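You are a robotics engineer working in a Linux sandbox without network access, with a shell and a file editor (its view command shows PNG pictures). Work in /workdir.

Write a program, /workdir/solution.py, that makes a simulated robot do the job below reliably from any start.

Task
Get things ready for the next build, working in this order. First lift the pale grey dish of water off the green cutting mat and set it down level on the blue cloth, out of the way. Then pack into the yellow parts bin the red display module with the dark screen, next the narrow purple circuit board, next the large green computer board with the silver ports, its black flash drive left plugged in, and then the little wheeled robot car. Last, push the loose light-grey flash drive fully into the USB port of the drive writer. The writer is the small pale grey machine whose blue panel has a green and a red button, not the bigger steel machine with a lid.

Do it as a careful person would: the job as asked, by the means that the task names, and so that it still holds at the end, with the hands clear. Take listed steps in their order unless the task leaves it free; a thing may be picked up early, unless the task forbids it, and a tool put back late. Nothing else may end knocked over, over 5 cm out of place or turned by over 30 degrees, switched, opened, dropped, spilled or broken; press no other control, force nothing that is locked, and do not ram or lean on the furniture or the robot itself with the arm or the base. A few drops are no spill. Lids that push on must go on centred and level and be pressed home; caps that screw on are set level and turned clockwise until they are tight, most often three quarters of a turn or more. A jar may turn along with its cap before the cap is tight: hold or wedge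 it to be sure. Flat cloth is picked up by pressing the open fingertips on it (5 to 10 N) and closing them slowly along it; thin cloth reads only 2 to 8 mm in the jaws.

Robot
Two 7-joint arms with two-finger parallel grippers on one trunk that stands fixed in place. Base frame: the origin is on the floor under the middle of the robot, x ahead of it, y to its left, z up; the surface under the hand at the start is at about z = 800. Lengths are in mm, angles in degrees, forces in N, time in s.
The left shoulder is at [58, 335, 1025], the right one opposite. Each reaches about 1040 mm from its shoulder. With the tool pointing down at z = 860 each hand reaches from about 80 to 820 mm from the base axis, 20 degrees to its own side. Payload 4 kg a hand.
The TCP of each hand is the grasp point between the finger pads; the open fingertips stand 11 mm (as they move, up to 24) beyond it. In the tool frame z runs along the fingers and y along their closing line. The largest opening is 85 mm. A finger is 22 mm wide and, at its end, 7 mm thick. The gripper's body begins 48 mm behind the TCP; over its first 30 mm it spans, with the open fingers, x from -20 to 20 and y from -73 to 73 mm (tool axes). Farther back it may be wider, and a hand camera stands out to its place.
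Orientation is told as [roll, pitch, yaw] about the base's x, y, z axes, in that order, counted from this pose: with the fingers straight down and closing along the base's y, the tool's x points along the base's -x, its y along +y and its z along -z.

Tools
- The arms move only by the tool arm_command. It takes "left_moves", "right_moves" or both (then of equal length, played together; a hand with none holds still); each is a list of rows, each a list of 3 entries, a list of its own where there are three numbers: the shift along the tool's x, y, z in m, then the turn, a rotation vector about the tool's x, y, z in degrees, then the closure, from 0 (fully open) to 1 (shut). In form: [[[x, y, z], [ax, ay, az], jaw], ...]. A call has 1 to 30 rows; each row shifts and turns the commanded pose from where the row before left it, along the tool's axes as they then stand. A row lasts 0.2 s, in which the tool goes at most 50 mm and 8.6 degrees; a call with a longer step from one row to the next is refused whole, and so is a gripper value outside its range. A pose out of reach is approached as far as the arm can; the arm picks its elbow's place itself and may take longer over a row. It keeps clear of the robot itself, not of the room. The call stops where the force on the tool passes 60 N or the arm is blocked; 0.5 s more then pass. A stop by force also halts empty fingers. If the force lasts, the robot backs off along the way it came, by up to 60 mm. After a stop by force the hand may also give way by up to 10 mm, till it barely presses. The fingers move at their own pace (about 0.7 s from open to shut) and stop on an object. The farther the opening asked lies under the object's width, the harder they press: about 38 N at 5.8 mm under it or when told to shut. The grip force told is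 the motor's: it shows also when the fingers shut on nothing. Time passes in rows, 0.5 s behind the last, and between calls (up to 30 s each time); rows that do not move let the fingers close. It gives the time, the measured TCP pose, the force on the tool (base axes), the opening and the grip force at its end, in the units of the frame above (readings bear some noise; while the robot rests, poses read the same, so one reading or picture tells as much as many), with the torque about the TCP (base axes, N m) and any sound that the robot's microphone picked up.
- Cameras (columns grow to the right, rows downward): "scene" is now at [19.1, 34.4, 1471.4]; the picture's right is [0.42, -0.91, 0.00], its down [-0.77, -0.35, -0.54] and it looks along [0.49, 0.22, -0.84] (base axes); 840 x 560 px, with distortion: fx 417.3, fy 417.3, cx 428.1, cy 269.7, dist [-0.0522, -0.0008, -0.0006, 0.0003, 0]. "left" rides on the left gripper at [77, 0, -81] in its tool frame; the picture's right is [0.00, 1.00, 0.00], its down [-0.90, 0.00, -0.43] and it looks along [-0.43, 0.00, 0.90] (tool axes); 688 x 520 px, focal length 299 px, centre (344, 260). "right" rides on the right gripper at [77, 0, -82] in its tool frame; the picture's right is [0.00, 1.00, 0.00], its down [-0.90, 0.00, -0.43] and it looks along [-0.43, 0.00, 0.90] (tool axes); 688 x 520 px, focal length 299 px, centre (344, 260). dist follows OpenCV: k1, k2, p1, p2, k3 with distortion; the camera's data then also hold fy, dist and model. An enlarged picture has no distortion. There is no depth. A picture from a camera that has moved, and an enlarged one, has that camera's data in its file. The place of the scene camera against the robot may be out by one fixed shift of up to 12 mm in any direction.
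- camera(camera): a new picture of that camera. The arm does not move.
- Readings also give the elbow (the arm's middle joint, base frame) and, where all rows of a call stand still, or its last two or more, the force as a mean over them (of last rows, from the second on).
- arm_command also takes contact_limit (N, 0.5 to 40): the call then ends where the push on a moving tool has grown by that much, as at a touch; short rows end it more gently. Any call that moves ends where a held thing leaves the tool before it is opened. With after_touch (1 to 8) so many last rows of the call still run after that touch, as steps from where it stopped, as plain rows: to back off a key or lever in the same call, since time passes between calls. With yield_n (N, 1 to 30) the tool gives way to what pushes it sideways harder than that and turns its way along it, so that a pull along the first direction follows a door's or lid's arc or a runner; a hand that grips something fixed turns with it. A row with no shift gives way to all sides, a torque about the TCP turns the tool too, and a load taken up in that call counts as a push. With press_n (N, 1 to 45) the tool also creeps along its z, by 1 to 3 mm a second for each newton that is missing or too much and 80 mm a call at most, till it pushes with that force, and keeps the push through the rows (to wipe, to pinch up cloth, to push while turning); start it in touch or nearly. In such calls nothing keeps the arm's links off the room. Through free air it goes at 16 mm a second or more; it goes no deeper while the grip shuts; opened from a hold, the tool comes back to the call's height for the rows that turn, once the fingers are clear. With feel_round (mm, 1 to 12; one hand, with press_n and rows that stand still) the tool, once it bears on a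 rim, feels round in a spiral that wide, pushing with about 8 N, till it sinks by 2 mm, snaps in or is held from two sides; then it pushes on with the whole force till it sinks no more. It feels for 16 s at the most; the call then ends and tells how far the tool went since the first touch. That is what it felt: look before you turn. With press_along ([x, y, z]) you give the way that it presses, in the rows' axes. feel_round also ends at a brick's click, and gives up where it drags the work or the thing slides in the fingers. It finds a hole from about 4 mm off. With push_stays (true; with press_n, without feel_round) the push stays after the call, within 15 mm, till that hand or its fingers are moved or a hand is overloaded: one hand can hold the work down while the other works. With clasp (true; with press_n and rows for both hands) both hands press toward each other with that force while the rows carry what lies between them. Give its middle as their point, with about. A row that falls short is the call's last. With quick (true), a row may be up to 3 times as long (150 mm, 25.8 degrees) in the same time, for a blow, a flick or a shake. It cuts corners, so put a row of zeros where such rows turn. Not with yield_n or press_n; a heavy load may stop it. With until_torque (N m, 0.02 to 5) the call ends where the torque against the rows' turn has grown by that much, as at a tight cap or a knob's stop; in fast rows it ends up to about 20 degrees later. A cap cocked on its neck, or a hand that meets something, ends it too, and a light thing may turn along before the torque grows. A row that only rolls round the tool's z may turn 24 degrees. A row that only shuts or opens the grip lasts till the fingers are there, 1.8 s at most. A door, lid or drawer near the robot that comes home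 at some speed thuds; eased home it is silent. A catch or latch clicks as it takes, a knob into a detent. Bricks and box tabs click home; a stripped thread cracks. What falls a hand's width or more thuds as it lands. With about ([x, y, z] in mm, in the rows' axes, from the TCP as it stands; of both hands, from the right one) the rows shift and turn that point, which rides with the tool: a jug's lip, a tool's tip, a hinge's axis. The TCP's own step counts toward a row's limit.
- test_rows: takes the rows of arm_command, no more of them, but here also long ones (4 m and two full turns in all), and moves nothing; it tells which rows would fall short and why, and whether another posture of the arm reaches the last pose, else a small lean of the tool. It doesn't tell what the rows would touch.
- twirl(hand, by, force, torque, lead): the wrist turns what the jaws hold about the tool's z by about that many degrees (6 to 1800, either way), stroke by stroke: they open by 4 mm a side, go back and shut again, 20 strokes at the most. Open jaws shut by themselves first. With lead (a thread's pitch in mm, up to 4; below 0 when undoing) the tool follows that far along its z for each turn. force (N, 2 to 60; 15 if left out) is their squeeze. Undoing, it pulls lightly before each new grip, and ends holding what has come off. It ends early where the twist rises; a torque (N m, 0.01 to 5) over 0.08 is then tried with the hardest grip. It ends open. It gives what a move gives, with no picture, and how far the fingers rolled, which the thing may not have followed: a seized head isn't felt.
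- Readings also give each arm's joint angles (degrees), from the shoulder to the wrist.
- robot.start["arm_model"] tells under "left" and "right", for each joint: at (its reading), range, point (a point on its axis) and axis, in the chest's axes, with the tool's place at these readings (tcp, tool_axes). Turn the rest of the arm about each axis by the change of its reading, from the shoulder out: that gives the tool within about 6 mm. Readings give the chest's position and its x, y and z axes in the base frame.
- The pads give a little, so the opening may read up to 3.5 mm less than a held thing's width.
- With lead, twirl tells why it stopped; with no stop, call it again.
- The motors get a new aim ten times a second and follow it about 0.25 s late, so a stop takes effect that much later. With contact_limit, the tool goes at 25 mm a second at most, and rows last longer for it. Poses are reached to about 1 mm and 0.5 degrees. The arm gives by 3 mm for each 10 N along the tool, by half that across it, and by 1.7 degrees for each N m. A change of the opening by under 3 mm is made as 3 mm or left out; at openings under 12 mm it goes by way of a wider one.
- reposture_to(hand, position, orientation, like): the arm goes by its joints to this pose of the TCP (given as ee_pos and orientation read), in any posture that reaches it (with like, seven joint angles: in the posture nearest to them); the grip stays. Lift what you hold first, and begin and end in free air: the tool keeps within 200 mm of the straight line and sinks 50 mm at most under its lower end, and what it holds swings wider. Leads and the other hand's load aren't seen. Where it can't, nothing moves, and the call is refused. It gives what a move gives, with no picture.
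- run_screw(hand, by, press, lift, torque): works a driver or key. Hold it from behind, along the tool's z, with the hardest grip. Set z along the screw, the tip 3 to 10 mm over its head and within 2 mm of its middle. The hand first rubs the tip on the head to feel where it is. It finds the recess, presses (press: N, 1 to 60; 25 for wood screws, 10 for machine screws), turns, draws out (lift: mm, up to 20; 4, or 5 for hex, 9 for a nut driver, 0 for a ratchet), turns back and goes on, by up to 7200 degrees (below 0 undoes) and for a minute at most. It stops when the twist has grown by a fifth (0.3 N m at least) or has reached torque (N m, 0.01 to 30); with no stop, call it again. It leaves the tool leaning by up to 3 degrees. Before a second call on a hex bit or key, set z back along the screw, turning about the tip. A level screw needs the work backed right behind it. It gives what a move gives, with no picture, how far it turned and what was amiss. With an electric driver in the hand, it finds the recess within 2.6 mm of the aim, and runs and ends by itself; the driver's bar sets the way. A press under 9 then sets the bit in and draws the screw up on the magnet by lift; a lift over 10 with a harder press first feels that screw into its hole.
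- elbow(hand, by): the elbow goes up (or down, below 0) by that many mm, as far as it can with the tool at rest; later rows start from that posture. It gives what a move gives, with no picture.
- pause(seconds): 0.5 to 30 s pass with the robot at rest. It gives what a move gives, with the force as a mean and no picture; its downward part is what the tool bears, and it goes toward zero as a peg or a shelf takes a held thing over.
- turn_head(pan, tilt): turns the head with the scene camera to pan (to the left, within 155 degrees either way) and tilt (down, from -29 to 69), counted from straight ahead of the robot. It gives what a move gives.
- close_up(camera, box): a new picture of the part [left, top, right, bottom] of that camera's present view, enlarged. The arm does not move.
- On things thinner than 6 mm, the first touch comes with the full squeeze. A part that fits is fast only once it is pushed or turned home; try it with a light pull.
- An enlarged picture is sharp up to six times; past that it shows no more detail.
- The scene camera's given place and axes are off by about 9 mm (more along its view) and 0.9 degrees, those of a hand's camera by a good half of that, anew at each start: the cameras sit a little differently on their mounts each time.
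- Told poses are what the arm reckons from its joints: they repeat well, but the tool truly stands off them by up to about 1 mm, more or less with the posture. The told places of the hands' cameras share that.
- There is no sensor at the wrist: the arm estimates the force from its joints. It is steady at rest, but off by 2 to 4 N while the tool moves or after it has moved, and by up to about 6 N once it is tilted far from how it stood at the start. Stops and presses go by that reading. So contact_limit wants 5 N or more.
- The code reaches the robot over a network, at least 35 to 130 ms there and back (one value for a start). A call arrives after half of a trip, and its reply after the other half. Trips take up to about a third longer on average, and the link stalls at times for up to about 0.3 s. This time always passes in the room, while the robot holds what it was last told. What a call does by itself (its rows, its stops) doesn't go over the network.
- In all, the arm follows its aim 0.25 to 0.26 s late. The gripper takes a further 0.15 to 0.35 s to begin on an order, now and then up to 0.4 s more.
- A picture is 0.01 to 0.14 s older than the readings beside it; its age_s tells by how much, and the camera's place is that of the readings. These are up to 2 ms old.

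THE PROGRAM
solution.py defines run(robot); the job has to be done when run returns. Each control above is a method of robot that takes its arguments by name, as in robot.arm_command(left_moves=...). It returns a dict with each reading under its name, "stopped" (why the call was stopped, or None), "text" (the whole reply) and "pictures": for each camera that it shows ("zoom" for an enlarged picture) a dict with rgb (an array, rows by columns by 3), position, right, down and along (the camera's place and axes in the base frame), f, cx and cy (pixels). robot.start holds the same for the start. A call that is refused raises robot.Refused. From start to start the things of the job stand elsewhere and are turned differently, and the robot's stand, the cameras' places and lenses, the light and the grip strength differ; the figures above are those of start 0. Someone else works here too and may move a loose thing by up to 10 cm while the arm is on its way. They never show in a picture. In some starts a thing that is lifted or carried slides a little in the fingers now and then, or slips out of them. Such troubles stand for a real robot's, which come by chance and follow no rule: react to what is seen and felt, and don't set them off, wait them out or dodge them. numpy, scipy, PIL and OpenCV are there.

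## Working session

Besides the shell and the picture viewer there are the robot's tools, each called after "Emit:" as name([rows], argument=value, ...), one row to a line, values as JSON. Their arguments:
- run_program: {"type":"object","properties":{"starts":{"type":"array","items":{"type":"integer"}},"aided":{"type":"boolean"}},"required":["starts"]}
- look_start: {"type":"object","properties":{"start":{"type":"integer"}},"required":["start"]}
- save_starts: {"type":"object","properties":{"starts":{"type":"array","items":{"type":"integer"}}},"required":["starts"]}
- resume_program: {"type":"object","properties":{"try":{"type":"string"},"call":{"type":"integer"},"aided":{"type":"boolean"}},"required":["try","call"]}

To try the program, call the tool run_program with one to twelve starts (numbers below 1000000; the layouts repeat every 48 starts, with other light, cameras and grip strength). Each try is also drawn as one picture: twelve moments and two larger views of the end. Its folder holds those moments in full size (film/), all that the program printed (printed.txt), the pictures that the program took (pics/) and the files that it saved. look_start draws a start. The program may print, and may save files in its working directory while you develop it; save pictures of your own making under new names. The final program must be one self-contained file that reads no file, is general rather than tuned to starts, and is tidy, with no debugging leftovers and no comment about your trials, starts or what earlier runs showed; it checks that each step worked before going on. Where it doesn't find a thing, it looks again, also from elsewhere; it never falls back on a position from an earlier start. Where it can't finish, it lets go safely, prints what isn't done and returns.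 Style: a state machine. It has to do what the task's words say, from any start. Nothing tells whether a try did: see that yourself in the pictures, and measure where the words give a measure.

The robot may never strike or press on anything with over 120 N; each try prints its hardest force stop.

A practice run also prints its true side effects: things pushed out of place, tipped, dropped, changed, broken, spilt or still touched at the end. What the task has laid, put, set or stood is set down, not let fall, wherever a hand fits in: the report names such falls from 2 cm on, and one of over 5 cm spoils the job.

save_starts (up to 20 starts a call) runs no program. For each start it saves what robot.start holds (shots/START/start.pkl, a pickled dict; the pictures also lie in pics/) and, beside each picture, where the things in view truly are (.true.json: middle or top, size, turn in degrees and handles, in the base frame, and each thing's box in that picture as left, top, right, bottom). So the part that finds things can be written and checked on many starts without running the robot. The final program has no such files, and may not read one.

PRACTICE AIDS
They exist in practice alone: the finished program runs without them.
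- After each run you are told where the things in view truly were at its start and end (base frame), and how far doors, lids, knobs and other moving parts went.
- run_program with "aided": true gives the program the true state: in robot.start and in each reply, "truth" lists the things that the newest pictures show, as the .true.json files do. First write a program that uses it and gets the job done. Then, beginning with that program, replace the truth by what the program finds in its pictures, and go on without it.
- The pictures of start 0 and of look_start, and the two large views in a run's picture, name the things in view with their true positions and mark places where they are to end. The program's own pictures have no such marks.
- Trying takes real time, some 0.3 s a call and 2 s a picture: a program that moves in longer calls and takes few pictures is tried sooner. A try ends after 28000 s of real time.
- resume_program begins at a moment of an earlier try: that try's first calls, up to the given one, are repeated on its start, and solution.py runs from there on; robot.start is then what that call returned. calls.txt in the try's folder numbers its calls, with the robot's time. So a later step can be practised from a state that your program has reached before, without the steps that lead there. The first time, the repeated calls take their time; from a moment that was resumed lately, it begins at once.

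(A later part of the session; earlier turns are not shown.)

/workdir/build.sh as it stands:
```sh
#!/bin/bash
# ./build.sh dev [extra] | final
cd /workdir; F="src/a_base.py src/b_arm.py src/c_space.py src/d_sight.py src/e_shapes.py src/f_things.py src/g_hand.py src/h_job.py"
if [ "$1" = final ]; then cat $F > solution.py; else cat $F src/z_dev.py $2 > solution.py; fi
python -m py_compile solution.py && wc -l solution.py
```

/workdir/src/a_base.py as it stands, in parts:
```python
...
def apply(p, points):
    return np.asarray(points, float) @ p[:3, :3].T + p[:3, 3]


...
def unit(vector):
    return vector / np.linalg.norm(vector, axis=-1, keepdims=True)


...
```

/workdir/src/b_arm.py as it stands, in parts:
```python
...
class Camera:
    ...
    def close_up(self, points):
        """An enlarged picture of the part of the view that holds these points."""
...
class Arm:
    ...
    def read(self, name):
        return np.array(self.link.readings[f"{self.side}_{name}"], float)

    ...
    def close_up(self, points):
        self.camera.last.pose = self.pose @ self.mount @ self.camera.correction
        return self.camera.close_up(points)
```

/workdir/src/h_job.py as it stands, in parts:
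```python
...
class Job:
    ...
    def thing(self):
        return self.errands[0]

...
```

```bash
cd /workdir && cat src/h_job.py src/z_dev.py dv.py
```

```text
# ---------------------------------------------------------------- the job

class Job:
    """The state machine: each state does one step, checks it, and names the next state."""

    PATIENCE = 6

    def __init__(self, robot):
        self.link = Link(robot)
        self.things = things = make_things()
        self.room = Room(things)
        self.head = Camera(self.link, "scene")
        self.hands = [Hand(self.link, side, self.room) for side in ("left", "right")]
        self.errands = [things.dish, things.display, things.purple, things.green, things.car]
        self.hand = None
        self.packed = {}
        self.berths = {}
        self.troubles = 0

    @property
    def thing(self):
        return self.errands[0]

    def run(self):
        state = self.survey
        while state:
            try:
                state = state()
            except Trouble as trouble:
                print(f"{state.__name__}: {trouble}")
                self.troubles += 1
                state = None

    # ------------------------------------------------------------ finding things

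    def park(self, *hands):
        for hand in hands or self.hands:
            hand.pilot.park()

    def scan(self, thing, view, centre, half):
        return thing.shape.find(view, upright(centre[0], centre[1], BENCH + 3, 0), half)

    def glance(self, thing, centre, half):
        """Search a patch of the bench with the head camera, then look closely at the best match."""
        place, rating = self.scan(thing, self.head.close_up(patch(centre, half + 0.7 * thing.shape.radius)), centre, half)
        if rating > 0.5 * thing.sure:
            view = self.head.close_up(apply(place, thing.points) + 25 * unit(apply(place, thing.points) - place[:3, 3]))
            place, rating = self.scan(thing, view, place[:3, 3], 20)
        return place, rating

    def patches(self, thing, hint):
        """Patches to search: round the last known place or the hint, then all within reach, the nearest first."""
        hint = hint if thing.pose is None else thing.pose[:3, 3]
        grid = [(x, y) for x in (330, 610, 890) for y in (-420, -140, 140, 420)]
        return [hint[:2], *sorted(grid, key=lambda centre: np.linalg.norm(centre - hint[:2]))]

    def locate(self, thing, hint=None):
        patches = self.patches(thing, hint)
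        for centre in patches[:7]:
            place, rating = self.glance(thing, centre, 150)
            if rating > thing.sure:
                thing.pose = place
                return
        raise Trouble(f"the {thing.name} is not to be seen")

    def survey(self):
        things = self.things
        self.park()
        self.link.call("turn_head", pan=0, tilt=55)
        view = self.head.picture()
        for thing in (things.mat, things.bin):
            place, rating = thing.shape.find(view, upright(560, 0, BENCH, 0), (380, 450), turns=90 if thing is things.mat else 180,
                                             play=(99, 99, 15, 1, 1, 99))
            if rating < 0.6 * thing.sure:
                raise Trouble(f"the {thing.name} is not to be seen")
            thing.pose = upright(*place[:2, 3], BENCH, heading(place))
        return self.calibrate

    def calibrate(self):
        things = self.things
        frame = upright(*apply(things.mat.pose, (-74, 0, 5)), 0)
        overview = self.head.close_up(patch(frame[:3, 3], 190))
        for hand in self.hands:
            hand.arm.camera.correction, self.head.correction = calibrate(hand.tour(frame[:3, 3]), overview, frame)
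            self.park(hand)
        view = self.head.picture()
        things.mat.pose = levelled(things.mat.shape.find(view, things.mat.pose, 40, turns=6, play=(99, 99, 1, 0.1, 0.1, 99))[0])
        for thing, hint in ((things.bin, (0, 0)), (things.writer, (250, -70)), (things.dish, (-50, 110)),
                            (things.car, (0, 110)), (things.display, (0, -30)), (things.purple, (0, -30)),
                            (things.green, (0, -30)), (things.cloth, (-280, 280))):
            self.locate(thing, apply(things.mat.pose, (*hint, 0)))
        return self.plan

    # ------------------------------------------------------------ choosing hand, grip and place

    def neighbours(self, thing):
        return [other for other in self.errands if other is not thing and other.pose is not None
                and distance(other.pose, thing.pose) < thing.shape.radius + other.shape.radius + 20]

    def finger_room(self, thing, hold):
        blocks = hand_blocks(hold.opening, levelled(thing.pose) @ hold.pose)[:8]
        return min((gap(blocks, other.tops) for other in self.neighbours(thing)), default=np.inf)

    def stowings(self, thing, hold):
        """Poses of the thing in the bin's frame, each with the room that it and the hand have there."""
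        key = (thing.name, hold.pose.tobytes())
        if key not in self.berths:
            along, roll = thing.berth
            walls = bin_walls(np.eye(4))
            points = np.vstack([thing.points, outline(hand_blocks(hold.opening, hold.pose), 10)])
            self.berths[key] = []
            for yaw in (0, 180):
                place = pose((0, along, 0), turn((roll, 0, 0)) @ turn((0, 0, yaw)))
                place[2, 3] = FLOOR - apply(place, thing.points)[:, 2].min()
                shifts = np.arange(-36, 37, 2.0)
                rooms = np.min([wall.gaps(apply(place, points) + shifts[:, None, None] * [1, 0, 0]) for wall in walls], axis=0)
                best = np.argmax(np.minimum(rooms, 15).min(axis=1) + 0.1 * np.minimum(rooms, 15).mean(axis=1))
                self.berths[key].append((shifted(place, (shifts[best], 0, 0)), rooms[best].min()))
        return self.berths[key]

    def destinations(self, thing, hold):
        """Where the thing may be set down, each with the room there and the height to come in at."""
        if thing.berth is None:
            cloth = self.things.cloth.pose
            return [(upright(*cloth[:2, 3], BENCH + 2, heading(thing.pose)), np.inf, Hand.HOVER)]
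        return [(self.things.bin.pose @ place, room, RIM + 20) for place, room in self.stowings(thing, hold)]

    def ease(self, hand, target, height):
        """How much reach the arm has to spare at a pose and above it; below zero where it cannot get there."""
        above = shifted(target, height * UP)
        chain = hand.arm.chain
        spare = min(chain.slack(target), chain.slack(above))
        if spare < 4 or not hand.pilot.usable(above, 8):
            return -1
        return spare

    def best_destination(self, hand, thing, hold):
        options = [(min(room, 5) + min(ease, 50) / 25, place, height) for place, room, height in self.destinations(thing, hold)
                   if room > 1 and (ease := self.ease(hand, place @ hold.pose, height)) > 0]
        return max(options, key=lambda option: option[0], default=None)

    def plan(self):
        thing, options = self.thing, []
        for hand, hold in itertools.product(self.hands, thing.grips):
            room = self.finger_room(thing, hold)
            if room < -1 or (ease := self.ease(hand, levelled(thing.pose) @ hold.pose, Hand.HOVER)) < 0:
                continue
            if destination := self.best_destination(hand, thing, hold):
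                options.append((2 * min(room, 4) + min(ease, 50) / 25 + destination[0], hand, hold))
        if not options:
            raise Trouble(f"no hand can both take the {thing.name} and set it down")
        _, self.hand, self.hold = max(options, key=lambda option: option[0])
        self.park(*(hand for hand in self.hands if hand is not self.hand))
        return self.grasp

    # ------------------------------------------------------------ moving one thing

    def refit(self, thing, view, half=25, turns=12):
        place, rating = thing.shape.find(view, levelled(thing.pose), half, turns, play=(99, 99, 3, 1, 1, 99))
        if rating > thing.sure:
            thing.pose = place
        return rating > thing.sure

    def grasp(self):
        thing, hand, hold = self.thing, self.hand, self.hold
        arm = hand.arm
        kin = [other for other in thing.grips if angle(other.pose, hold.pose) < 1 and distance(other.pose, hold.pose) < 30]
        arm.set_width(hold.opening)
        for attempt in range(4):
            hand.pilot.go(shifted(levelled(thing.pose) @ hold.pose, Hand.HOVER * UP))
            view = hand.look(patch(thing.pose[:3, 3], thing.shape.radius + 10))
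            if not self.refit(thing, view):
                raise Trouble(f"the {thing.name} is no longer where it was")
            for other in self.neighbours(thing):
                self.refit(other, view, 10, 6)
            hold = max(kin, key=lambda other: min(self.finger_room(thing, other), 4) - 0.01 * distance(other.pose, self.hold.pose))
            target = levelled(thing.pose) @ hold.pose
            if distance(shifted(target, Hand.HOVER * UP), arm.pose) < 6 and angle(target, arm.pose) < 3:
                break
        arm.line(shifted(target, 40 * UP), step=10)
        short = hand.lower(target)
        if short > 2.5:
            hand.rise(Hand.HOVER)
            raise Trouble(f"a finger met something beside the {thing.name}")
        width = arm.set_width(0)
        if not -5 < width - hold.width < 3:
            hand.let_go(hold.opening)
            hand.rise(Hand.HOVER)
            raise Trouble(f"the fingers closed on {width:.0f} mm, not on the {thing.name}")
        hand.take_hold(thing, hold)
        hand.rise(Hand.HOVER + 10, step=8)
        hand.check_hold()
        return self.deliver

    def deliver(self):
        thing, hand = self.thing, self.hand
        arm = hand.arm
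        step, step_deg = (12, 2) if thing.berth is None else (30, 6)
        for attempt in range(4):
            destination = self.best_destination(hand, thing, hand.grip)
            if destination is None:
                raise Trouble(f"the {thing.name} cannot be set down as it is held")
            _, place, height = destination
            target = place @ hand.grip.pose
            if attempt and distance(shifted(target, height * UP), arm.pose) < 6 and angle(target, arm.pose) < 3:
                break
            hand.pilot.go(shifted(target, height * UP), step, step_deg)
            hand.check_hold()
            if thing.berth:
                view = hand.look(apply(self.things.bin.pose, self.things.bin.points))
                view.screens += thing.blocks(thing.pose)
                if not self.refit(self.things.bin, view):
                    raise Trouble("the bin is no longer where it was")
        arm.line(shifted(target, (height - 10) * UP), step=10)
        short = hand.lower(shifted(target, -6 * UP), slow=18 + 18 * (thing is self.things.car))
        print(thing.name, "short", round(short - 6, 1))
        thing.pose = arm.pose @ inverse(hand.grip.pose)
        hand.let_go(hand.grip.opening)
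        hand.rise(height)
        self.errands.pop(0)
        if self.errands:
            return self.plan
        self.park()
        return None


def run(robot):
    Job(robot).run()


# ======== dev logging ========
import pickle as _pk, time as _t, os as _os, json as _js
_LOG=open('log.txt','w'); _N=[0,0]; _T0=_t.time()
def log(*a): print(*a,file=_LOG,flush=True)
def _f(v): return ' '.join('%.1f'%x for x in np.ravel(v))
def _d6(T): return _f(np.r_[T[:3,3],turn_between(np.eye(4),T)])
_call=Link.call
def _logged(self,name,**a):
    _N[0]+=1
    try: r=_call(self,name,**a)
    except Trouble as e: log(_N[0],name,'REFUSED',e); raise
    if name in('arm_command','reposture_to','pause','elbow'):
        h='left' if 'left_moves' in a or a.get('hand')=='left' else 'right'; rows=a.get(h+'_moves',[])
        opts={k:v for k,v in a.items() if not k.endswith('moves') and name=='arm_command'}
        log(_N[0],'t%.0f'%r['time_s'],name[:3],h[0],len(rows),opts or '','P',_f(r[h+'_ee_pos']),'O',_f(r[h+'_orientation']),'F',_f(r[h+'_contact_force']),'w',r[h+'_gripper_width'],'g',r[h+'_finger_force'],'STOP '+str(r['stopped']) if r['stopped'] else '')
        extra=[l for l in r['text'].split('\n') if l and not l.startswith(('left_','right_','time_s','chest','head pan'))]
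        if extra: log('     >',' | '.join(extra)[:400])
    if r.get('truth'): _TR.update({t['name']+('' if t['name']!='flash drive' else str(len([1 for u in r['truth'][:i] if u['name']=='flash drive']))):t for i,t in enumerate(r['truth'])})
    return r
_TR={}
Link.call=_logged
_find=Shape.find
def _lfind(self,view,frame,half,turns=180,**k):
    t=_t.time(); pl,r=_find(self,view,frame,half,turns,**k); _N[1]+=1
    name=[n for n,v in globals().items() if v is self][0]
    log('   find#%d'%_N[1],name,'call',_N[0],'r %.2f'%r,_d6(pl),'| rel',_d6(inverse(frame)@pl),'%.1fs'%(_t.time()-t))
    d={k_:v for k_,v in view.__dict__.items() if k_ not in('tones','screens','rgb')}; d['jpg']=cv2.imencode('.jpg',view.rgb,[1,95])[1]; d['scr']=[b.__dict__ for b in view.screens]
    _pk.dump((name,d,frame,half,turns,k,pl,r),open('f%03d.pkl'%_N[1],'wb'))
    return pl,r
Shape.find=_lfind
for _n in [n for n,v in vars(Job).items() if callable(v) and n in ('survey','calibrate','plan','grasp','deliver','seek','verify','recover','fetch','hand_over','aim','insert','confirm','finish','give_up','rescue','relay')]:
    def _wrap(f):
        @functools.wraps(f)
        def g(self,*a,**k):
            log('==',f.__name__,self.errands[0].name if self.errands else '','call',_N[0],'real %.0f'%(_t.time()-_T0))
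            try: return f(self,*a,**k)
            except Trouble as e: log('!! TROUBLE',e); raise
        return g
    setattr(Job,_n,_wrap(getattr(Job,_n)))
import pickle,sys,time
for f in ['a_base','b_arm','c_space','d_sight','e_shapes','f_things']: exec(open(f'/workdir/src/{f}.py').read())
from dev import save
np.set_printoptions(suppress=True,precision=2,linewidth=170)
def V(n):
    v=View.__new__(View); v.screens=[]; v.__dict__.update(pickle.load(open(n,'rb'))); return v
def grid(im,half,s,g=10,lab=20,gain=1):
    hx,hy=np.broadcast_to(half,2); im=(255*(im/255.)**(1/gain)).astype(np.uint8); ov=im.copy()
    for a in range(-int(hx//g)*g,int(hx)+1,g): k=int(round((a+hx)*s)); cv2.line(ov,(k,0),(k,im.shape[0]),(255,255,0) if a else (255,0,0),1)
    for a in range(-int(hy//g)*g,int(hy)+1,g): k=int(round((a+hy)*s)); cv2.line(ov,(0,k),(im.shape[1],k),(255,255,0) if a else (255,0,0),1)
    im=cv2.addWeighted(im,.75,ov,.25,0)
    for a in range(-int(hx//lab)*lab,int(hx)+1,lab): cv2.putText(im,str(a),(int((a+hx)*s)-8,10),0,.35,(0,255,255),1)
    for a in range(-int(hy//lab)*lab,int(hy)+1,lab): cv2.putText(im,str(a),(0,int((a+hy)*s)+4),0,.35,(0,255,255),1)
    return im
def d6(T): return np.r_[T[:3,3],turn_between(np.eye(4),T)]
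import glob
def cals(d,c=(500,0)):
    out={}
    for h in ('left','right'):
        vs=[V(n) for n in sorted(glob.glob(f'{d}/cal_{h}_*.pkl'))]
        out[h]=calibrate(vs,upright(*c,805,0))[0]
    return out
def VC(n,c):
    v=V(n); v.pose=v.told@c; return v
def sweep(vs,fr,xy,half,zs):
    best=[]
    for z in zs:
        f=[cv2.cvtColor(v.flatten(fr@pose((*xy,z)),half,4)[0],cv2.COLOR_RGB2GRAY).astype(float) for v in vs]
        f=[a-cv2.GaussianBlur(a,(0,0),5) for a in f]
        best.append(np.mean([np.corrcoef(a.ravel(),b.ravel())[0,1] for a,b in itertools.combinations(f,2)]))
    k=np.argmax(best); return round(float(zs[k]),1),round(float(best[k]),2)

import json
def overlay(v,sh,pl,crop=True,size=520):
    seen=sh.shown(sh.points,v,pl); px=v.project(apply(pl,sh.points)); im=v.rgb
    lo=np.maximum(px.min(0)-15,0).astype(int) if crop else np.zeros(2,int); hi=np.minimum(px.max(0)+15,im.shape[1::-1]).astype(int) if crop else np.array(im.shape[1::-1])
    if (hi-lo).min()<5: return np.zeros((50,50,3),np.uint8)
    k=size/(hi-lo).max(); im=cv2.resize(im[lo[1]:hi[1],lo[0]:hi[0]],None,fx=k,fy=k,interpolation=cv2.INTER_CUBIC)
    im=(255*(im/255.)**.75).astype(np.uint8)
    for p in ((px[seen]-lo+.5)*k-.5): cv2.circle(im,(int(p[0]*8),int(p[1]*8)),9,(255,0,255),-1,cv2.LINE_AA,3)
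    return im
SH=dict(dish=(DISH,'water dish',803,0),disp=(DISPLAY,'display module',807,0),mcu=(PURPLE_BOARD,'microcontroller board',807,0),sbc=(GREEN_BOARD,'single-board computer',807,-90),
 car=(CAR,'robot car',803,0),drive=(DRIVE,None,800,0),writer=(WRITER,'flash drive writer',800,0),bin=(BIN,'parts bin',800,0))
def truths(d):
    s=int(d.rstrip('/').split('start')[-1])%48; T={}
    for c in ['scene','left','right']:
        for t in json.load(open(f'/workdir/shots/{s}/pics/000_{c}.true.json'))['things']: T[t['name']]=t
    off=np.array(T['screen cloth']['centre'])-[377,348,801]; out={}
    for k,(sh,n,z,dy) in SH.items():
        if n is None: out[k]=upright(750+off[0],-229+off[1],z,20)
        elif n in T: out[k]=upright(*T[n]['centre'][:2],z,T[n]['yaw']+dy)
    return out
```

Emit:
run_program(starts=[0])

```text
start 0: the program crashed; ended at 93 s after 48 calls; force stops 0; side effects: none; picture: runs/011_start0/film.png
truly, at the start (base frame, mm): water dish middle [570.0, 195.0, 819.0], turned 0.0 degrees; screen cloth middle [377.0, 348.0, 801.0], its own corners [[261.0, 457.0, 801.0], [267.0, 239.0, 802.0], [487.0, 244.0, 801.0], [481.0, 461.0, 801.0]], 100% lying open; display module middle [686.0, 43.0, 809.0], turned -78.0 degrees; board bin top [381.0, -195.0, 804.0], turned -169.0 degrees; microcontroller board middle [639.0, 48.0, 814.0], turned -79.0 degrees; single-board computer middle [618.0, -14.0, 816.0], turned 62.0 degrees; robot car middle [710.0, 175.0, 818.0], turned -93.0 degrees; flash drive writer middle [962.0, 64.0, 839.0], turned -107.0 degrees; parts bin middle [381.0, -195.0, 862.0], turned -169.0 degrees; probe lead middle [522.0, -245.0, 815.0]; multimeter dial middle [577.0, -250.0, 839.0], turned to 0.0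 degrees (shut 0.0, open 120.0); multimeter middle [589.0, -250.0, 820.0], turned -90.0 degrees; ultrasonic distance sensor middle [648.0, -81.0, 818.0], turned -79.0 degrees; small lithium cell middle [635.0, -122.0, 805.0], turned -86.0 degrees; servo motor middle [545.0, 335.0, 813.0], turned -55.0 degrees; charger module middle [669.0, -109.0, 808.0], turned -108.0 degrees
truly, at the end (base frame, mm): water dish middle [570.0, 195.0, 819.0], turned 0.0 degrees; screen cloth middle [377.0, 348.0, 801.0], its own corners [[261.0, 457.0, 801.0], [267.0, 239.0, 802.0], [487.0, 244.0, 801.0], [481.0, 461.0, 801.0]], 100% lying open; display module middle [686.0, 43.0, 809.0], turned -78.0 degrees; board bin top [381.0, -195.0, 804.0], turned -169.0 degrees; microcontroller board middle [639.0, 48.0, 814.0], turned -79.0 degrees; single-board computer middle [618.0, -14.0, 816.0], turned 62.0 degrees; robot car middle [710.0, 175.0, 818.0], turned -93.0 degrees; flash drive writer middle [962.0, 64.0, 839.0], turned -107.0 degrees; board brush middle [570.0, -615.0, 817.0], turned -10.0 degrees; vice jaw middle [570.0, 443.0, 826.0], slid to 0.0 (shut 0.0, open 30.0); meter probe middle [522.0, -388.0, 805.0], turned -90.0 degrees; board vice middle [570.0, 470.0, 820.0], turned -90.0 degrees; lithium cell middle [580.0, -548.0, 812.0], turned -90.0 degrees; lithium cell middle [580.0, -514.0, 812.0], turned -90.0 degrees; lithium cell middle [580.0, -480.0, 812.0], turned -90.0 degrees; cell tray middle [580.0, -515.0, 805.0], turned -90.0 degrees
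truly, parts that move: multimeter dial turns from 0 (shut) to 120 (open) degrees: 0 at the start, 0 to 0 on the way, 0 at the end; vice jaw slides from 0 (shut) to 30 (open) mm: 0 at the start, 0 to 0 on the way, 0 at the end; left robot wheel turns from 0 (shut) to 360 (open) degrees: -0 at the start, -0 to -0 on the way, -0 at the end; task lamp arm turns from 0 (shut) to 50 (open) degrees: 0 at the start, 0 to 0 on the way, 0 at the end; robot power switch slides from 0 (shut) to 8 (open) mm: 0 at the start, 0 to 0 on the way, 0 at the end
solution.py:74: RuntimeWarning: invalid value encountered in divide
  return vector / np.linalg.norm(vector, axis=-1, keepdims=True)
Traceback (most recent call last):
  File "solution.py", line 1237, in run
    Job(robot).run()
    ~~~~~~~~~~~~~~^^
  File "solution.py", line 1037, in run
    state = state()
  File "solution.py", line 1275, in g
    try: return f(self,*a,**k)
                ~^^^^^^^^^^^^^
  File "solution.py", line 1100, in calibrate
    self.locate(thing, apply(things.mat.pose, (*hint, 0)))
    ~~~~~~~~~~~^^^^^^^^^^^^^^^^^^^^^^^^^^^^^^^^^^^^^^^^^^^
  File "solution.py", line 1069, in locate
    place, rating = self.glance(thing, centre, 150)
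                    ~~~~~~~~~~~^^^^^^^^^^^^^^^^^^^^
  File "solution.py", line 1056, in glance
    view = self.head.close_up(apply(place, thing.points) + 25 * unit(apply(place, thing.points) - place[:3, 3]))
  File "solution.py", line 316, in close_up
    box = [int(round(v)) for v in (*(middle - half), *(middle + half))]
               ~~~~~^^^
ValueError: cannot convert float NaN to integer
```

```bash
cd /workdir && python - <<'E'
s=open('src/h_job.py').read()
s=s.replace("""self.head.close_up(apply(place, thing.points) + 25 * unit(apply(place, thing.points) - place[:3, 3]))""","""self.head.close_up(apply(place, thing.points * (1 + 25 / thing.shape.radius)))""")
open('src/h_job.py','w').write(s)
E
./build.sh dev; cat runs/011_start0/log.txt | cut -c1-170; ls runs/011_start0
```

```text
1278 solution.py
== survey dish of water call 0 real 0
1 t6 arm l 25  P 269.5 539.9 1089.4 O 0.2 -0.1 180.0 F -0.4 -1.9 -0.1 w 85.1 g 0.0 
     > left joints allow a turn about the tool's z of: [130.0, -220.0]
2 t11 arm r 25  P 269.9 -540.6 1089.7 O 0.2 0.1 179.9 F 0.2 2.5 -0.9 w 85.1 g 0.0 
     > right joints allow a turn about the tool's z of: [220.0, -130.0]
   find#1 MAT call 4 r 0.45 681.7 44.6 792.0 -0.2 -0.5 0.3 | rel 121.7 44.6 -8.0 -0.2 -0.5 0.3 1.4s
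   find#2 BIN call 4 r 0.51 384.5 -197.0 800.7 -0.2 0.6 -168.5 | rel -175.5 -197.0 0.7 -0.2 0.6 -168.5 4.5s
== calibrate dish of water call 4 real 12
6 t23 arm l 17  P 592.7 43.3 999.4 O -0.1 20.2 -179.8 F -1.2 -2.3 -1.2 w 85.1 g 0.2 
     > left joints allow a turn about the tool's z of: [250.0, -180.0]
8 t25 arm l 6  P 561.3 153.5 1099.9 O 0.0 19.9 -179.9 F -0.8 -1.6 -1.4 w 85.1 g 0.0 
     > left joints allow a turn about the tool's z of: [240.0, -150.0]
10 t28 arm l 13  P 539.3 10.7 950.0 O -19.8 3.4 99.1 F -0.8 -2.1 -0.3 w 85.1 g 0.1 
     > left joints allow a turn about the tool's z of: [180.0, -260.0]
12 t30 arm l 6  P 531.8 83.5 1014.0 O -19.2 29.6 95.1 F -0.1 -1.6 0.3 w 85.1 g 0.0 
     > left joints allow a turn about the tool's z of: [180.0, -260.0]
14 t34 arm l 12  P 555.5 -16.8 982.6 O 0.5 40.1 -179.9 F -1.2 -0.6 -0.2 w 85.1 g 0.0 
     > left joints allow a turn about the tool's z of: [270.0, -180.0]
16 t37 arm l 12  P 547.2 58.4 969.5 O 20.3 22.7 -95.8 F -1.4 -1.9 -1.1 w 85.1 g 0.1 
     > left joints allow a turn about the tool's z of: [330.0, -100.0]
18 t39 arm l 5  P 498.8 119.7 1043.6 O 14.9 2.6 -99.7 F -0.3 -2.0 -1.1 w 85.1 g 0.1 
     > left joints allow a turn about the tool's z of: [330.0, -120.0]
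20 t42 arm l 13  P 590.8 42.5 931.4 O 0.0 8.0 -180.0 F -1.1 -1.0 -0.7 w 85.1 g 0.0 
     > left joints allow a turn about the tool's z of: [240.0, -180.0]
22 t49 arm l 18  P 270.5 540.9 1091.0 O 0.2 0.1 179.8 F -0.3 -1.5 -0.7 w 85.1 g 0.1 
     > left joints allow a turn about the tool's z of: [130.0, -220.0]
23 t54 arm r 19  P 592.2 44.9 1001.9 O -0.1 20.0 179.8 F 1.0 1.8 1.4 w 85.1 g 0.0 
     > right joints allow a turn about the tool's z of: [160.0, -240.0]
25 t56 arm r 6  P 562.6 -65.4 1100.4 O -0.1 20.0 -179.8 F -0.4 0.3 2.1 w 85.1 g 0.1 
     > right joints allow a turn about the tool's z of: [140.0, -240.0]
27 t59 arm r 12  P 541.2 79.8 951.1 O 19.6 3.3 -99.6 F 0.8 1.9 0.8 w 85.1 g 0.0 
     > right joints allow a turn about the tool's z of: [250.0, -180.0]
29 t61 arm r 6  P 531.7 5.7 1015.6 O 19.5 29.9 -94.4 F 0.0 1.5 -0.3 w 85.1 g 0.0 
     > right joints allow a turn about the tool's z of: [270.0, -180.0]
31 t64 arm r 12  P 557.2 104.8 984.0 O 0.3 39.9 179.8 F 2.4 -0.4 3.4 w 85.1 g 0.1 
     > right joints allow a turn about the tool's z of: [170.0, -270.0]
33 t69 rep r 0  P 448.7 -399.9 1057.4 O -20.3 22.6 95.9 F 3.1 3.1 2.5 w 85.1 g 0.2 
34 t72 arm r 14  P 546.5 29.0 970.7 O -20.3 22.6 95.9 F 1.2 3.3 0.9 w 85.1 g 0.1 
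     > right joints allow a turn about the tool's z of: [80.0, -330.0]
36 t74 arm r 5  P 498.0 -33.2 1045.0 O -15.1 2.6 99.8 F 0.2 1.7 1.7 w 85.1 g 0.1 
     > right joints allow a turn about the tool's z of: [60.0, -340.0]
38 t77 arm r 13  P 593.7 44.7 932.3 O -0.2 7.8 179.9 F -1.3 2.3 1.2 w 85.1 g 0.0 
     > right joints allow a turn about the tool's z of: [150.0, -240.0]
40 t84 arm r 20  P 269.3 -540.2 1090.5 O 0.1 0.1 179.8 F 0.3 2.8 -2.5 w 85.1 g 0.0 
     > right joints allow a turn about the tool's z of: [220.0, -130.0]
   find#3 MAT call 41 r 0.40 671.9 49.8 799.4 -0.0 -0.0 -0.1 | rel -9.7 5.3 -0.6 -0.0 -0.0 -0.3 0.1s
   find#4 BIN call 42 r 0.50 378.6 -192.1 803.7 0.1 0.0 -168.9 | rel -5.9 4.9 0.7 0.1 0.0 -168.9 1.8s
   find#5 BIN call 43 r 0.50 378.6 -192.0 803.6 0.1 0.0 -168.9 | rel -0.0 0.1 0.6 0.1 0.0 -168.9 0.9s
   find#6 WRITER call 44 r 0.77 959.5 64.2 798.9 0.0 -0.0 -106.8 | rel 37.7 84.6 -4.1 0.0 -0.0 -106.8 1.3s
   find#7 WRITER call 45 r 0.77 959.3 64.1 799.1 0.0 -0.0 -106.9 | rel -0.3 -0.0 -3.9 0.0 -0.0 -106.9 0.7s
   find#8 DISH call 46 r 0.51 573.1 194.6 800.1 -0.0 0.1 179.9 | rel -48.9 34.7 -2.9 -0.0 0.1 179.9 1.6s
   find#9 DISH call 47 r 0.47 572.4 194.3 800.7 -0.1 0.1 179.9 | rel -0.7 -0.3 -2.3 -0.1 0.1 179.9 0.7s
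   find#10 CAR call 48 r 0.57 715.0 176.7 798.2 -0.2 0.1 -92.7 | rel 42.9 16.8 -4.8 -0.2 0.1 -92.7 2.1s
calls.txt
f001.pkl
f002.pkl
f003.pkl
f004.pkl
f005.pkl
f006.pkl
f007.pkl
f008.pkl
f009.pkl
f010.pkl
film
film.png
log.txt
pics
printed.txt
solution.py
```

Emit:
run_program(starts=[0])

```text
start 0: the program ran to its end; ended at 216 s after 112 calls; force stops 0; side effects: none; picture: runs/012_start0/film.png
truly, at the start (base frame, mm): water dish middle [570.0, 195.0, 819.0], turned 0.0 degrees; screen cloth middle [377.0, 348.0, 801.0], its own corners [[261.0, 457.0, 801.0], [267.0, 239.0, 802.0], [487.0, 244.0, 801.0], [481.0, 461.0, 801.0]], 100% lying open; display module middle [686.0, 43.0, 809.0], turned -78.0 degrees; board bin top [381.0, -195.0, 804.0], turned -169.0 degrees; microcontroller board middle [639.0, 48.0, 814.0], turned -79.0 degrees; single-board computer middle [618.0, -14.0, 816.0], turned 62.0 degrees; robot car middle [710.0, 175.0, 818.0], turned -93.0 degrees; flash drive writer middle [962.0, 64.0, 839.0], turned -107.0 degrees; parts bin middle [381.0, -195.0, 862.0], turned -169.0 degrees; probe lead middle [522.0, -245.0, 815.0]; multimeter dial middle [577.0, -250.0, 839.0], turned to 0.0 degrees (shut 0.0, open 120.0); multimeter middle [589.0, -250.0, 820.0], turned -90.0 degrees; ultrasonic distance sensor middle [648.0, -81.0, 818.0], turned -79.0 degrees; small lithium cell middle [635.0, -122.0, 805.0], turned -86.0 degrees; servo motor middle [545.0, 335.0, 813.0], turned -55.0 degrees; charger module middle [669.0, -109.0, 808.0], turned -108.0 degrees
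truly, at the end (base frame, mm): water dish middle [378.0, 347.0, 817.0], turned 0.0 degrees; screen cloth middle [377.0, 348.0, 801.0], its own corners [[261.0, 457.0, 801.0], [267.0, 239.0, 802.0], [487.0, 244.0, 801.0], [481.0, 461.0, 801.0]], 100% lying open; display module middle [383.0, -272.0, 807.0], turned -176.0 degrees; board bin top [381.0, -195.0, 804.0], turned -169.0 degrees; microcontroller board middle [541.0, 96.0, 810.0], turned -78.0 degrees; single-board computer middle [617.0, -14.0, 816.0], turned 63.0 degrees; robot car middle [710.0, 175.0, 818.0], turned -93.0 degrees; flash drive writer middle [962.0, 64.0, 839.0], turned -107.0 degrees; wake key middle [533.0, 110.0, 815.0], slid to -0.0 (shut 0.0, open 0.0); touch sensor middle [605.0, 42.0, 808.0], turned -78.0 degrees; left robot wheel middle [653.0, 206.0, 822.0], turned to -0.0 degrees (shut 0.0, open 360.0); perforated circuit board middle [640.0, -1.0, 809.0], turned -78.0 degrees; motor driver module middle [710.0, 138.0, 832.0], turned -93.0 degrees; cutting mat middle [674.0, 50.0, 801.0], turned -90.0 degrees; flash drive middle [666.0, -38.0, 822.0], turned 63.0 degrees; robot power switch middle [709.0, 227.0, 828.0], slid to 0.0 (shut 0.0, open 8.0)
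truly, parts that move: multimeter dial turns from 0 (shut) to 120 (open) degrees: 0 at the start, 0 to 0 on the way, 0 at the end; vice jaw slides from 0 (shut) to 30 (open) mm: 0 at the start, 0 to 0 on the way, 0 at the end; left robot wheel turns from 0 (shut) to 360 (open) degrees: -0 at the start, -0 to -0 on the way, -0 at the end; task lamp arm turns from 0 (shut) to 50 (open) degrees: 0 at the start, 0 to 0 on the way, 0 at the end; robot power switch slides from 0 (shut) to 8 (open) mm: 0 at the start, 0 to 0 on the way, 0 at the end; vice screw turns from 0 (shut) to 1800 (open) degrees: 0 at the start, 0 to 0 on the way, 0 at the end; wake key slides from 0 (shut) to 0 (open) mm: -0 at the start, -0 to -0 on the way, -0 at the end
dish of water short 0.6
display module short 61.6
deliver: the left arm was stopped on its way: stopped in row 8 (left hand): the held thing left the tool; the commanded pose is now the measured one
```

```bash
cd /workdir && sed -i "s/if l and not l.startswith(('left_','right_','time_s','chest','head pan'))/if l and not l.startswith(('left_','right_','time_s','chest','head pan')) and 'joints allow' not in l/" src/z_dev.py; grep -v "joints allow a turn about the tool's z of: [^|]*$" runs/012_start0/log.txt | sed -n '/find#10 /,$p' | cut -c1-200
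```

```text
   find#10 CAR call 49 r 0.56 715.7 176.6 798.1 -0.2 0.1 -92.9 | rel 42.7 16.8 -4.9 -0.2 0.1 -92.9 2.3s
   find#11 CAR call 50 r 0.49 715.8 176.6 798.1 -0.2 0.1 -93.0 | rel 0.1 -0.0 -4.9 -0.2 0.1 -93.0 1.0s
   find#12 DISPLAY call 51 r 0.71 690.5 43.9 801.1 -0.0 0.2 -77.9 | rel 18.5 24.0 -1.9 -0.0 0.2 -77.9 2.2s
   find#13 DISPLAY call 52 r 0.73 690.3 43.8 801.5 -0.0 0.2 -77.9 | rel -0.3 -0.1 -1.5 -0.0 0.2 -77.9 0.9s
   find#14 PURPLE_BOARD call 53 r 0.74 642.9 48.7 802.1 -0.1 0.0 -78.8 | rel -29.1 28.8 -0.9 -0.1 0.0 -78.8 2.7s
   find#15 PURPLE_BOARD call 54 r 0.74 642.7 48.6 802.3 -0.1 0.1 -78.9 | rel -0.2 -0.0 -0.7 -0.1 0.1 -78.9 0.6s
   find#16 GREEN_BOARD call 55 r 0.67 625.2 -14.0 799.6 0.1 0.2 -28.1 | rel -46.8 -33.9 -3.4 0.1 0.2 -28.1 4.0s
   find#17 GREEN_BOARD call 56 r 0.66 625.3 -14.0 799.4 0.0 0.2 -28.1 | rel 0.1 0.0 -3.6 0.0 0.2 -28.1 1.5s
   find#18 CLOTH call 57 r 0.62 379.1 345.8 802.8 -0.0 -0.0 -179.7 | rel -15.2 13.9 -0.2 -0.0 -0.0 -179.7 0.3s
   find#19 CLOTH call 58 r 0.62 379.1 345.9 802.7 -0.0 -0.0 -179.7 | rel -0.0 0.0 -0.3 -0.0 -0.0 -179.7 0.2s
== plan dish of water call 58 real 112
59 t112 arm r 3  P 270.3 -539.8 1089.8 O 0.2 0.0 -179.9 F 1.0 2.0 -1.7 w 85.1 g 0.1 
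== grasp dish of water call 59 real 112
60 t114 arm l 4  P 272.3 541.1 1090.4 O 0.0 -0.1 179.7 F -0.3 -1.7 -1.0 w 24.1 g 0.1 
61 t118 arm l 14  P 532.0 194.8 908.1 O -0.2 0.1 89.8 F -0.5 -0.9 -0.2 w 24.1 g 0.1 
   find#20 DISH call 62 r 0.71 568.7 193.8 803.8 -0.2 -0.3 0.1 | rel -4.7 -1.0 2.8 -0.2 -0.3 0.4 0.3s
   find#21 CAR call 62 r 0.70 712.5 176.9 801.3 0.0 0.5 -92.7 | rel -0.2 -3.3 3.2 -0.3 0.4 0.4 0.2s
63 t120 arm l 5  P 528.1 193.7 880.7 O -0.2 0.1 89.9 F -0.5 -0.2 -0.6 w 24.1 g 0.1 
64 t124 arm l 17 {'contact_limit': 6.0} P 527.0 194.1 841.1 O 0.0 -0.4 90.3 F -1.2 -0.7 0.2 w 24.1 g 0.0 
65 t126 arm l 4  P 527.3 194.1 841.4 O -0.1 -0.4 90.3 F -0.3 -0.7 0.8 w 3.0 g 33.7 
66 t129 arm l 14  P 527.0 195.1 921.7 O 0.0 -0.4 90.3 F -1.1 -1.7 -4.1 w 3.0 g 33.4 
   find#22 DISH call 67 r 0.55 563.7 194.0 886.9 -0.1 1.9 0.6 | rel -4.8 -1.5 2.2 -0.4 1.9 0.3 0.2s
== deliver dish of water call 67 real 131
68 t135 arm l 23  P 341.9 346.8 905.4 O -1.5 -0.3 90.2 F 0.0 -1.5 -2.1 w 3.0 g 32.6 
   find#23 DISH call 69 r 0.47 384.4 346.7 869.1 0.2 0.1 0.7 | rel 4.9 1.1 -2.4 0.4 -0.3 0.2 0.3s
70 t137 arm l 3  P 336.7 347.0 907.9 O -1.9 0.2 90.2 F 0.5 -0.4 -1.3 w 3.0 g 32.9 
   find#24 DISH call 71 r 0.47 379.7 346.6 871.7 -0.3 -0.6 0.6 | rel 0.2 -0.0 -0.2 -0.0 -0.3 -0.1 0.1s
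72 t138 arm l 3  P 336.5 345.2 898.9 O -1.2 -0.3 90.2 F 0.1 -1.0 -1.5 w 3.0 g 32.9 
73 t143 arm l 24 {'contact_limit': 6.0} P 336.6 346.4 839.2 O -1.3 -0.3 90.2 F 0.0 -1.5 0.3 w 3.0 g 32.6 STOP stopped in row 20 (left hand): the force on the tool changed by as much as was asked; the 
     > left joints allow a turn about the tool's z of: [180.0, -360.0] | stopped in row 20 (left hand): the force on the tool changed by as much as was asked; the commanded pose now lies on the row's 
74 t145 arm l 4  P 336.6 346.4 839.2 O -1.3 -0.3 90.2 F 0.0 -1.3 0.6 w 24.1 g 0.0 
75 t147 arm l 9  P 336.2 346.2 909.0 O -1.3 -0.3 90.2 F -0.4 -0.4 -1.3 w 24.1 g 0.0 
== plan display module call 75 real 164
76 t149 arm r 3  P 270.3 -539.7 1089.8 O 0.2 0.0 -179.9 F 1.9 2.0 -1.7 w 85.1 g 0.1 
== grasp display module call 76 real 166
77 t151 arm l 4  P 336.1 346.2 908.9 O -1.3 -0.3 90.2 F -0.2 -0.4 -1.2 w 55.9 g 0.0 
78 t155 arm l 15  P 697.0 20.7 899.0 O -0.1 22.3 102.3 F 0.3 -0.5 -0.1 w 55.9 g 0.0 
   find#25 DISPLAY call 79 r 0.60 684.3 42.2 805.7 -0.8 -0.6 -77.2 | rel 0.3 -6.2 4.2 -0.2 -0.9 0.7 0.4s
   find#26 PURPLE_BOARD call 79 r 0.64 636.7 49.0 803.5 0.1 0.1 -78.2 | rel -1.6 -5.8 1.1 -0.0 0.1 0.6 0.2s
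   find#27 GREEN_BOARD call 79 r 0.54 616.6 -15.6 805.7 -0.3 0.3 -27.7 | rel -6.9 -5.5 6.3 -0.3 0.2 0.4 0.3s
   find#28 CAR call 79 r 0.59 707.2 179.4 801.4 -0.2 -0.1 -92.8 | rel -2.2 -5.4 0.0 -0.1 -0.2 -0.1 0.2s
80 t157 arm l 3  P 690.6 21.1 903.0 O -0.2 21.8 102.8 F -0.1 -1.2 -0.6 w 55.9 g 0.1 
   find#29 DISPLAY call 81 r 0.71 684.2 42.5 806.8 0.6 0.9 -77.2 | rel -0.4 0.0 1.1 -0.1 1.0 -0.1 0.3s
   find#30 PURPLE_BOARD call 81 r 0.66 637.6 47.4 806.4 0.2 0.4 -78.5 | rel 1.8 0.6 3.0 -0.1 0.4 -0.3 0.2s
   find#31 GREEN_BOARD call 81 r 0.57 617.2 -15.8 806.8 0.1 -0.2 -27.6 | rel 0.5 0.2 1.1 0.1 -0.2 0.1 0.3s
   find#32 CAR call 81 r 0.48 706.4 179.3 801.4 -0.1 -0.1 -91.5 | rel 0.1 -0.8 0.0 0.0 -0.1 1.3 0.2s
82 t160 arm l 5  P 690.2 18.1 873.4 O 0.3 22.0 102.8 F 0.7 -0.8 0.8 w 55.9 g 0.1 
83 t164 arm l 16 {'contact_limit': 6.0} P 690.9 18.9 833.1 O -0.2 22.1 102.6 F 0.6 -0.8 -0.2 w 55.9 g 0.1 
84 t166 arm l 4  P 690.9 18.9 833.2 O -0.2 22.1 102.6 F 0.9 -0.5 0.1 w 49.6 g 37.1 
85 t169 arm l 14  P 690.5 19.4 913.1 O -0.3 22.1 102.6 F -1.0 -0.5 -1.1 w 49.6 g 37.1 
   find#33 DISPLAY call 86 r 0.56 683.7 43.0 886.3 1.0 1.3 -77.3 | rel -0.1 -0.6 -0.0 -0.3 1.6 -0.0 0.3s
== deliver display module call 86 real 182
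87 t175 arm l 24  P 357.6 -246.3 986.5 O -19.8 22.5 3.4 F 0.1 0.0 1.0 w 49.6 g 37.0 
   find#34 DISPLAY call 88 r 0.65 381.5 -251.0 960.6 2.2 -26.3 -166.9 | rel 1.2 2.3 0.0 -0.0 -0.2 -0.0 0.3s
   find#35 BIN call 89 r 0.60 376.6 -183.5 800.9 0.1 0.0 -168.7 | rel 2.8 -8.4 -0.6 -0.0 0.1 0.3 0.3s
90 t178 arm l 3  P 351.5 -237.5 982.7 O -19.8 22.1 3.3 F 0.1 0.1 -0.1 w 49.6 g 37.4 
   find#36 DISPLAY call 91 r 0.62 375.9 -242.2 957.0 2.8 -26.3 -167.0 | rel -0.3 0.0 -0.0 -0.1 0.0 0.0 0.3s
   find#37 BIN call 92 r 0.59 378.8 -193.6 799.7 0.1 0.2 -168.7 | rel -0.2 10.3 -1.2 -0.1 0.1 -0.0 0.3s
93 t180 arm l 3  P 353.7 -247.3 982.4 O -19.8 22.1 3.3 F 1.6 0.3 -0.2 w 49.6 g 37.0 
   find#38 DISPLAY call 94 r 0.60 378.1 -251.9 956.7 2.8 -26.4 -167.0 | rel -0.0 -0.1 0.0 0.0 -0.0 0.0 0.3s
   find#39 BIN call 95 r 0.57 380.3 -200.5 799.3 0.2 -0.1 -168.7 | rel -0.1 7.1 -0.4 0.1 0.1 -0.0 0.3s
96 t182 arm l 3  P 355.3 -253.6 981.6 O -19.8 22.1 3.8 F -0.4 0.0 -0.3 w 49.6 g 37.5 
   find#40 DISPLAY call 97 r 0.65 379.4 -258.0 956.0 2.9 -26.2 -166.5 | rel 0.3 -0.0 0.2 -0.0 0.0 0.0 0.3s
   find#41 BIN call 98 r 0.56 377.8 -189.4 798.7 0.1 0.0 -168.7 | rel 0.2 -11.3 -0.6 0.0 0.1 -0.0 0.3s
99 t184 arm l 3  P 355.1 -254.5 972.2 O -20.2 22.2 3.6 F 0.4 -0.3 -0.5 w 49.6 g 37.4 
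100 t188 arm l 30 {'contact_limit': 6.0} P 354.8 -253.4 898.4 O -19.7 22.2 3.5 F 0.7 0.2 0.0 w 37.4 g 1.5 STOP stopped in row 15 (left hand): the held thing left the tool; the commanded pose is now th
     > left joints allow a turn about the tool's z of: [80.0, -320.0] | stopped in row 15 (left hand): the held thing left the tool; the commanded pose is now the measured one
101 t190 arm l 4  P 354.8 -253.2 898.2 O -19.7 22.2 3.5 F 0.9 0.9 -0.8 w 55.9 g 0.0 
102 t193 arm l 14  P 354.5 -253.0 1043.6 O -19.8 22.2 3.5 F 1.0 -0.1 -0.2 w 55.9 g 0.0 
== plan purple circuit board call 102 real 205
103 t195 arm r 3  P 270.3 -539.8 1089.8 O 0.2 0.0 -179.9 F 1.5 2.7 -0.7 w 85.1 g 0.0 
== grasp purple circuit board call 103 real 206
104 t197 arm l 4  P 354.4 -253.1 1043.6 O -19.8 22.2 3.5 F 0.8 -0.2 -0.3 w 36.6 g 0.1 
105 t200 arm l 14  P 638.4 46.1 906.8 O -0.1 21.8 101.4 F -0.1 -0.7 0.0 w 36.6 g 0.0 
   find#42 PURPLE_BOARD call 106 r 0.63 638.1 47.3 806.3 0.2 -0.1 -78.5 | rel 0.2 0.5 -0.1 0.2 0.1 -0.0 0.3s
   find#43 GREEN_BOARD call 106 r 0.62 617.9 -15.6 807.3 0.1 0.0 -27.3 | rel 0.6 0.5 0.5 0.1 0.0 0.3 0.3s
107 t203 arm l 6  P 638.9 45.9 875.6 O 0.1 22.3 101.4 F 0.3 -1.3 0.4 w 36.6 g 0.1 
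108 t207 arm l 17 {'contact_limit': 6.0} P 638.8 46.2 837.6 O 0.0 21.8 101.3 F 0.5 -0.2 1.1 w 36.6 g 0.0 
109 t209 arm l 4  P 638.1 45.9 837.2 O 0.0 21.8 101.8 F 0.2 -0.6 0.5 w 28.1 g 38.2 
110 t212 arm l 14  P 638.3 45.8 917.0 O 0.0 21.8 101.8 F 0.6 -0.8 -0.5 w 28.1 g 38.0 
   find#44 PURPLE_BOARD call 111 r 0.52 636.4 47.4 886.0 -0.2 0.0 -78.1 | rel -0.5 -1.6 -1.2 -0.2 -0.3 0.1 0.3s
== deliver purple circuit board call 111 real 218
112 t216 arm l 30  P 506.9 111.5 1002.2 O -0.2 21.9 101.8 F 0.8 -1.3 0.4 w 0.0 g 30.3 STOP stopped in row 8 (left hand): the held thing left the tool; the commanded pose is now the measured one
     > left joints allow a turn about the tool's z of: [170.0, -270.0] | heard: thud | stopped in row 8 (left hand): the held thing left the tool; the commanded pose is now the measured one
!! TROUBLE the left arm was stopped on its way: stopped in row 8 (left hand): the held thing left the tool; the commanded pose is now the measured one
```

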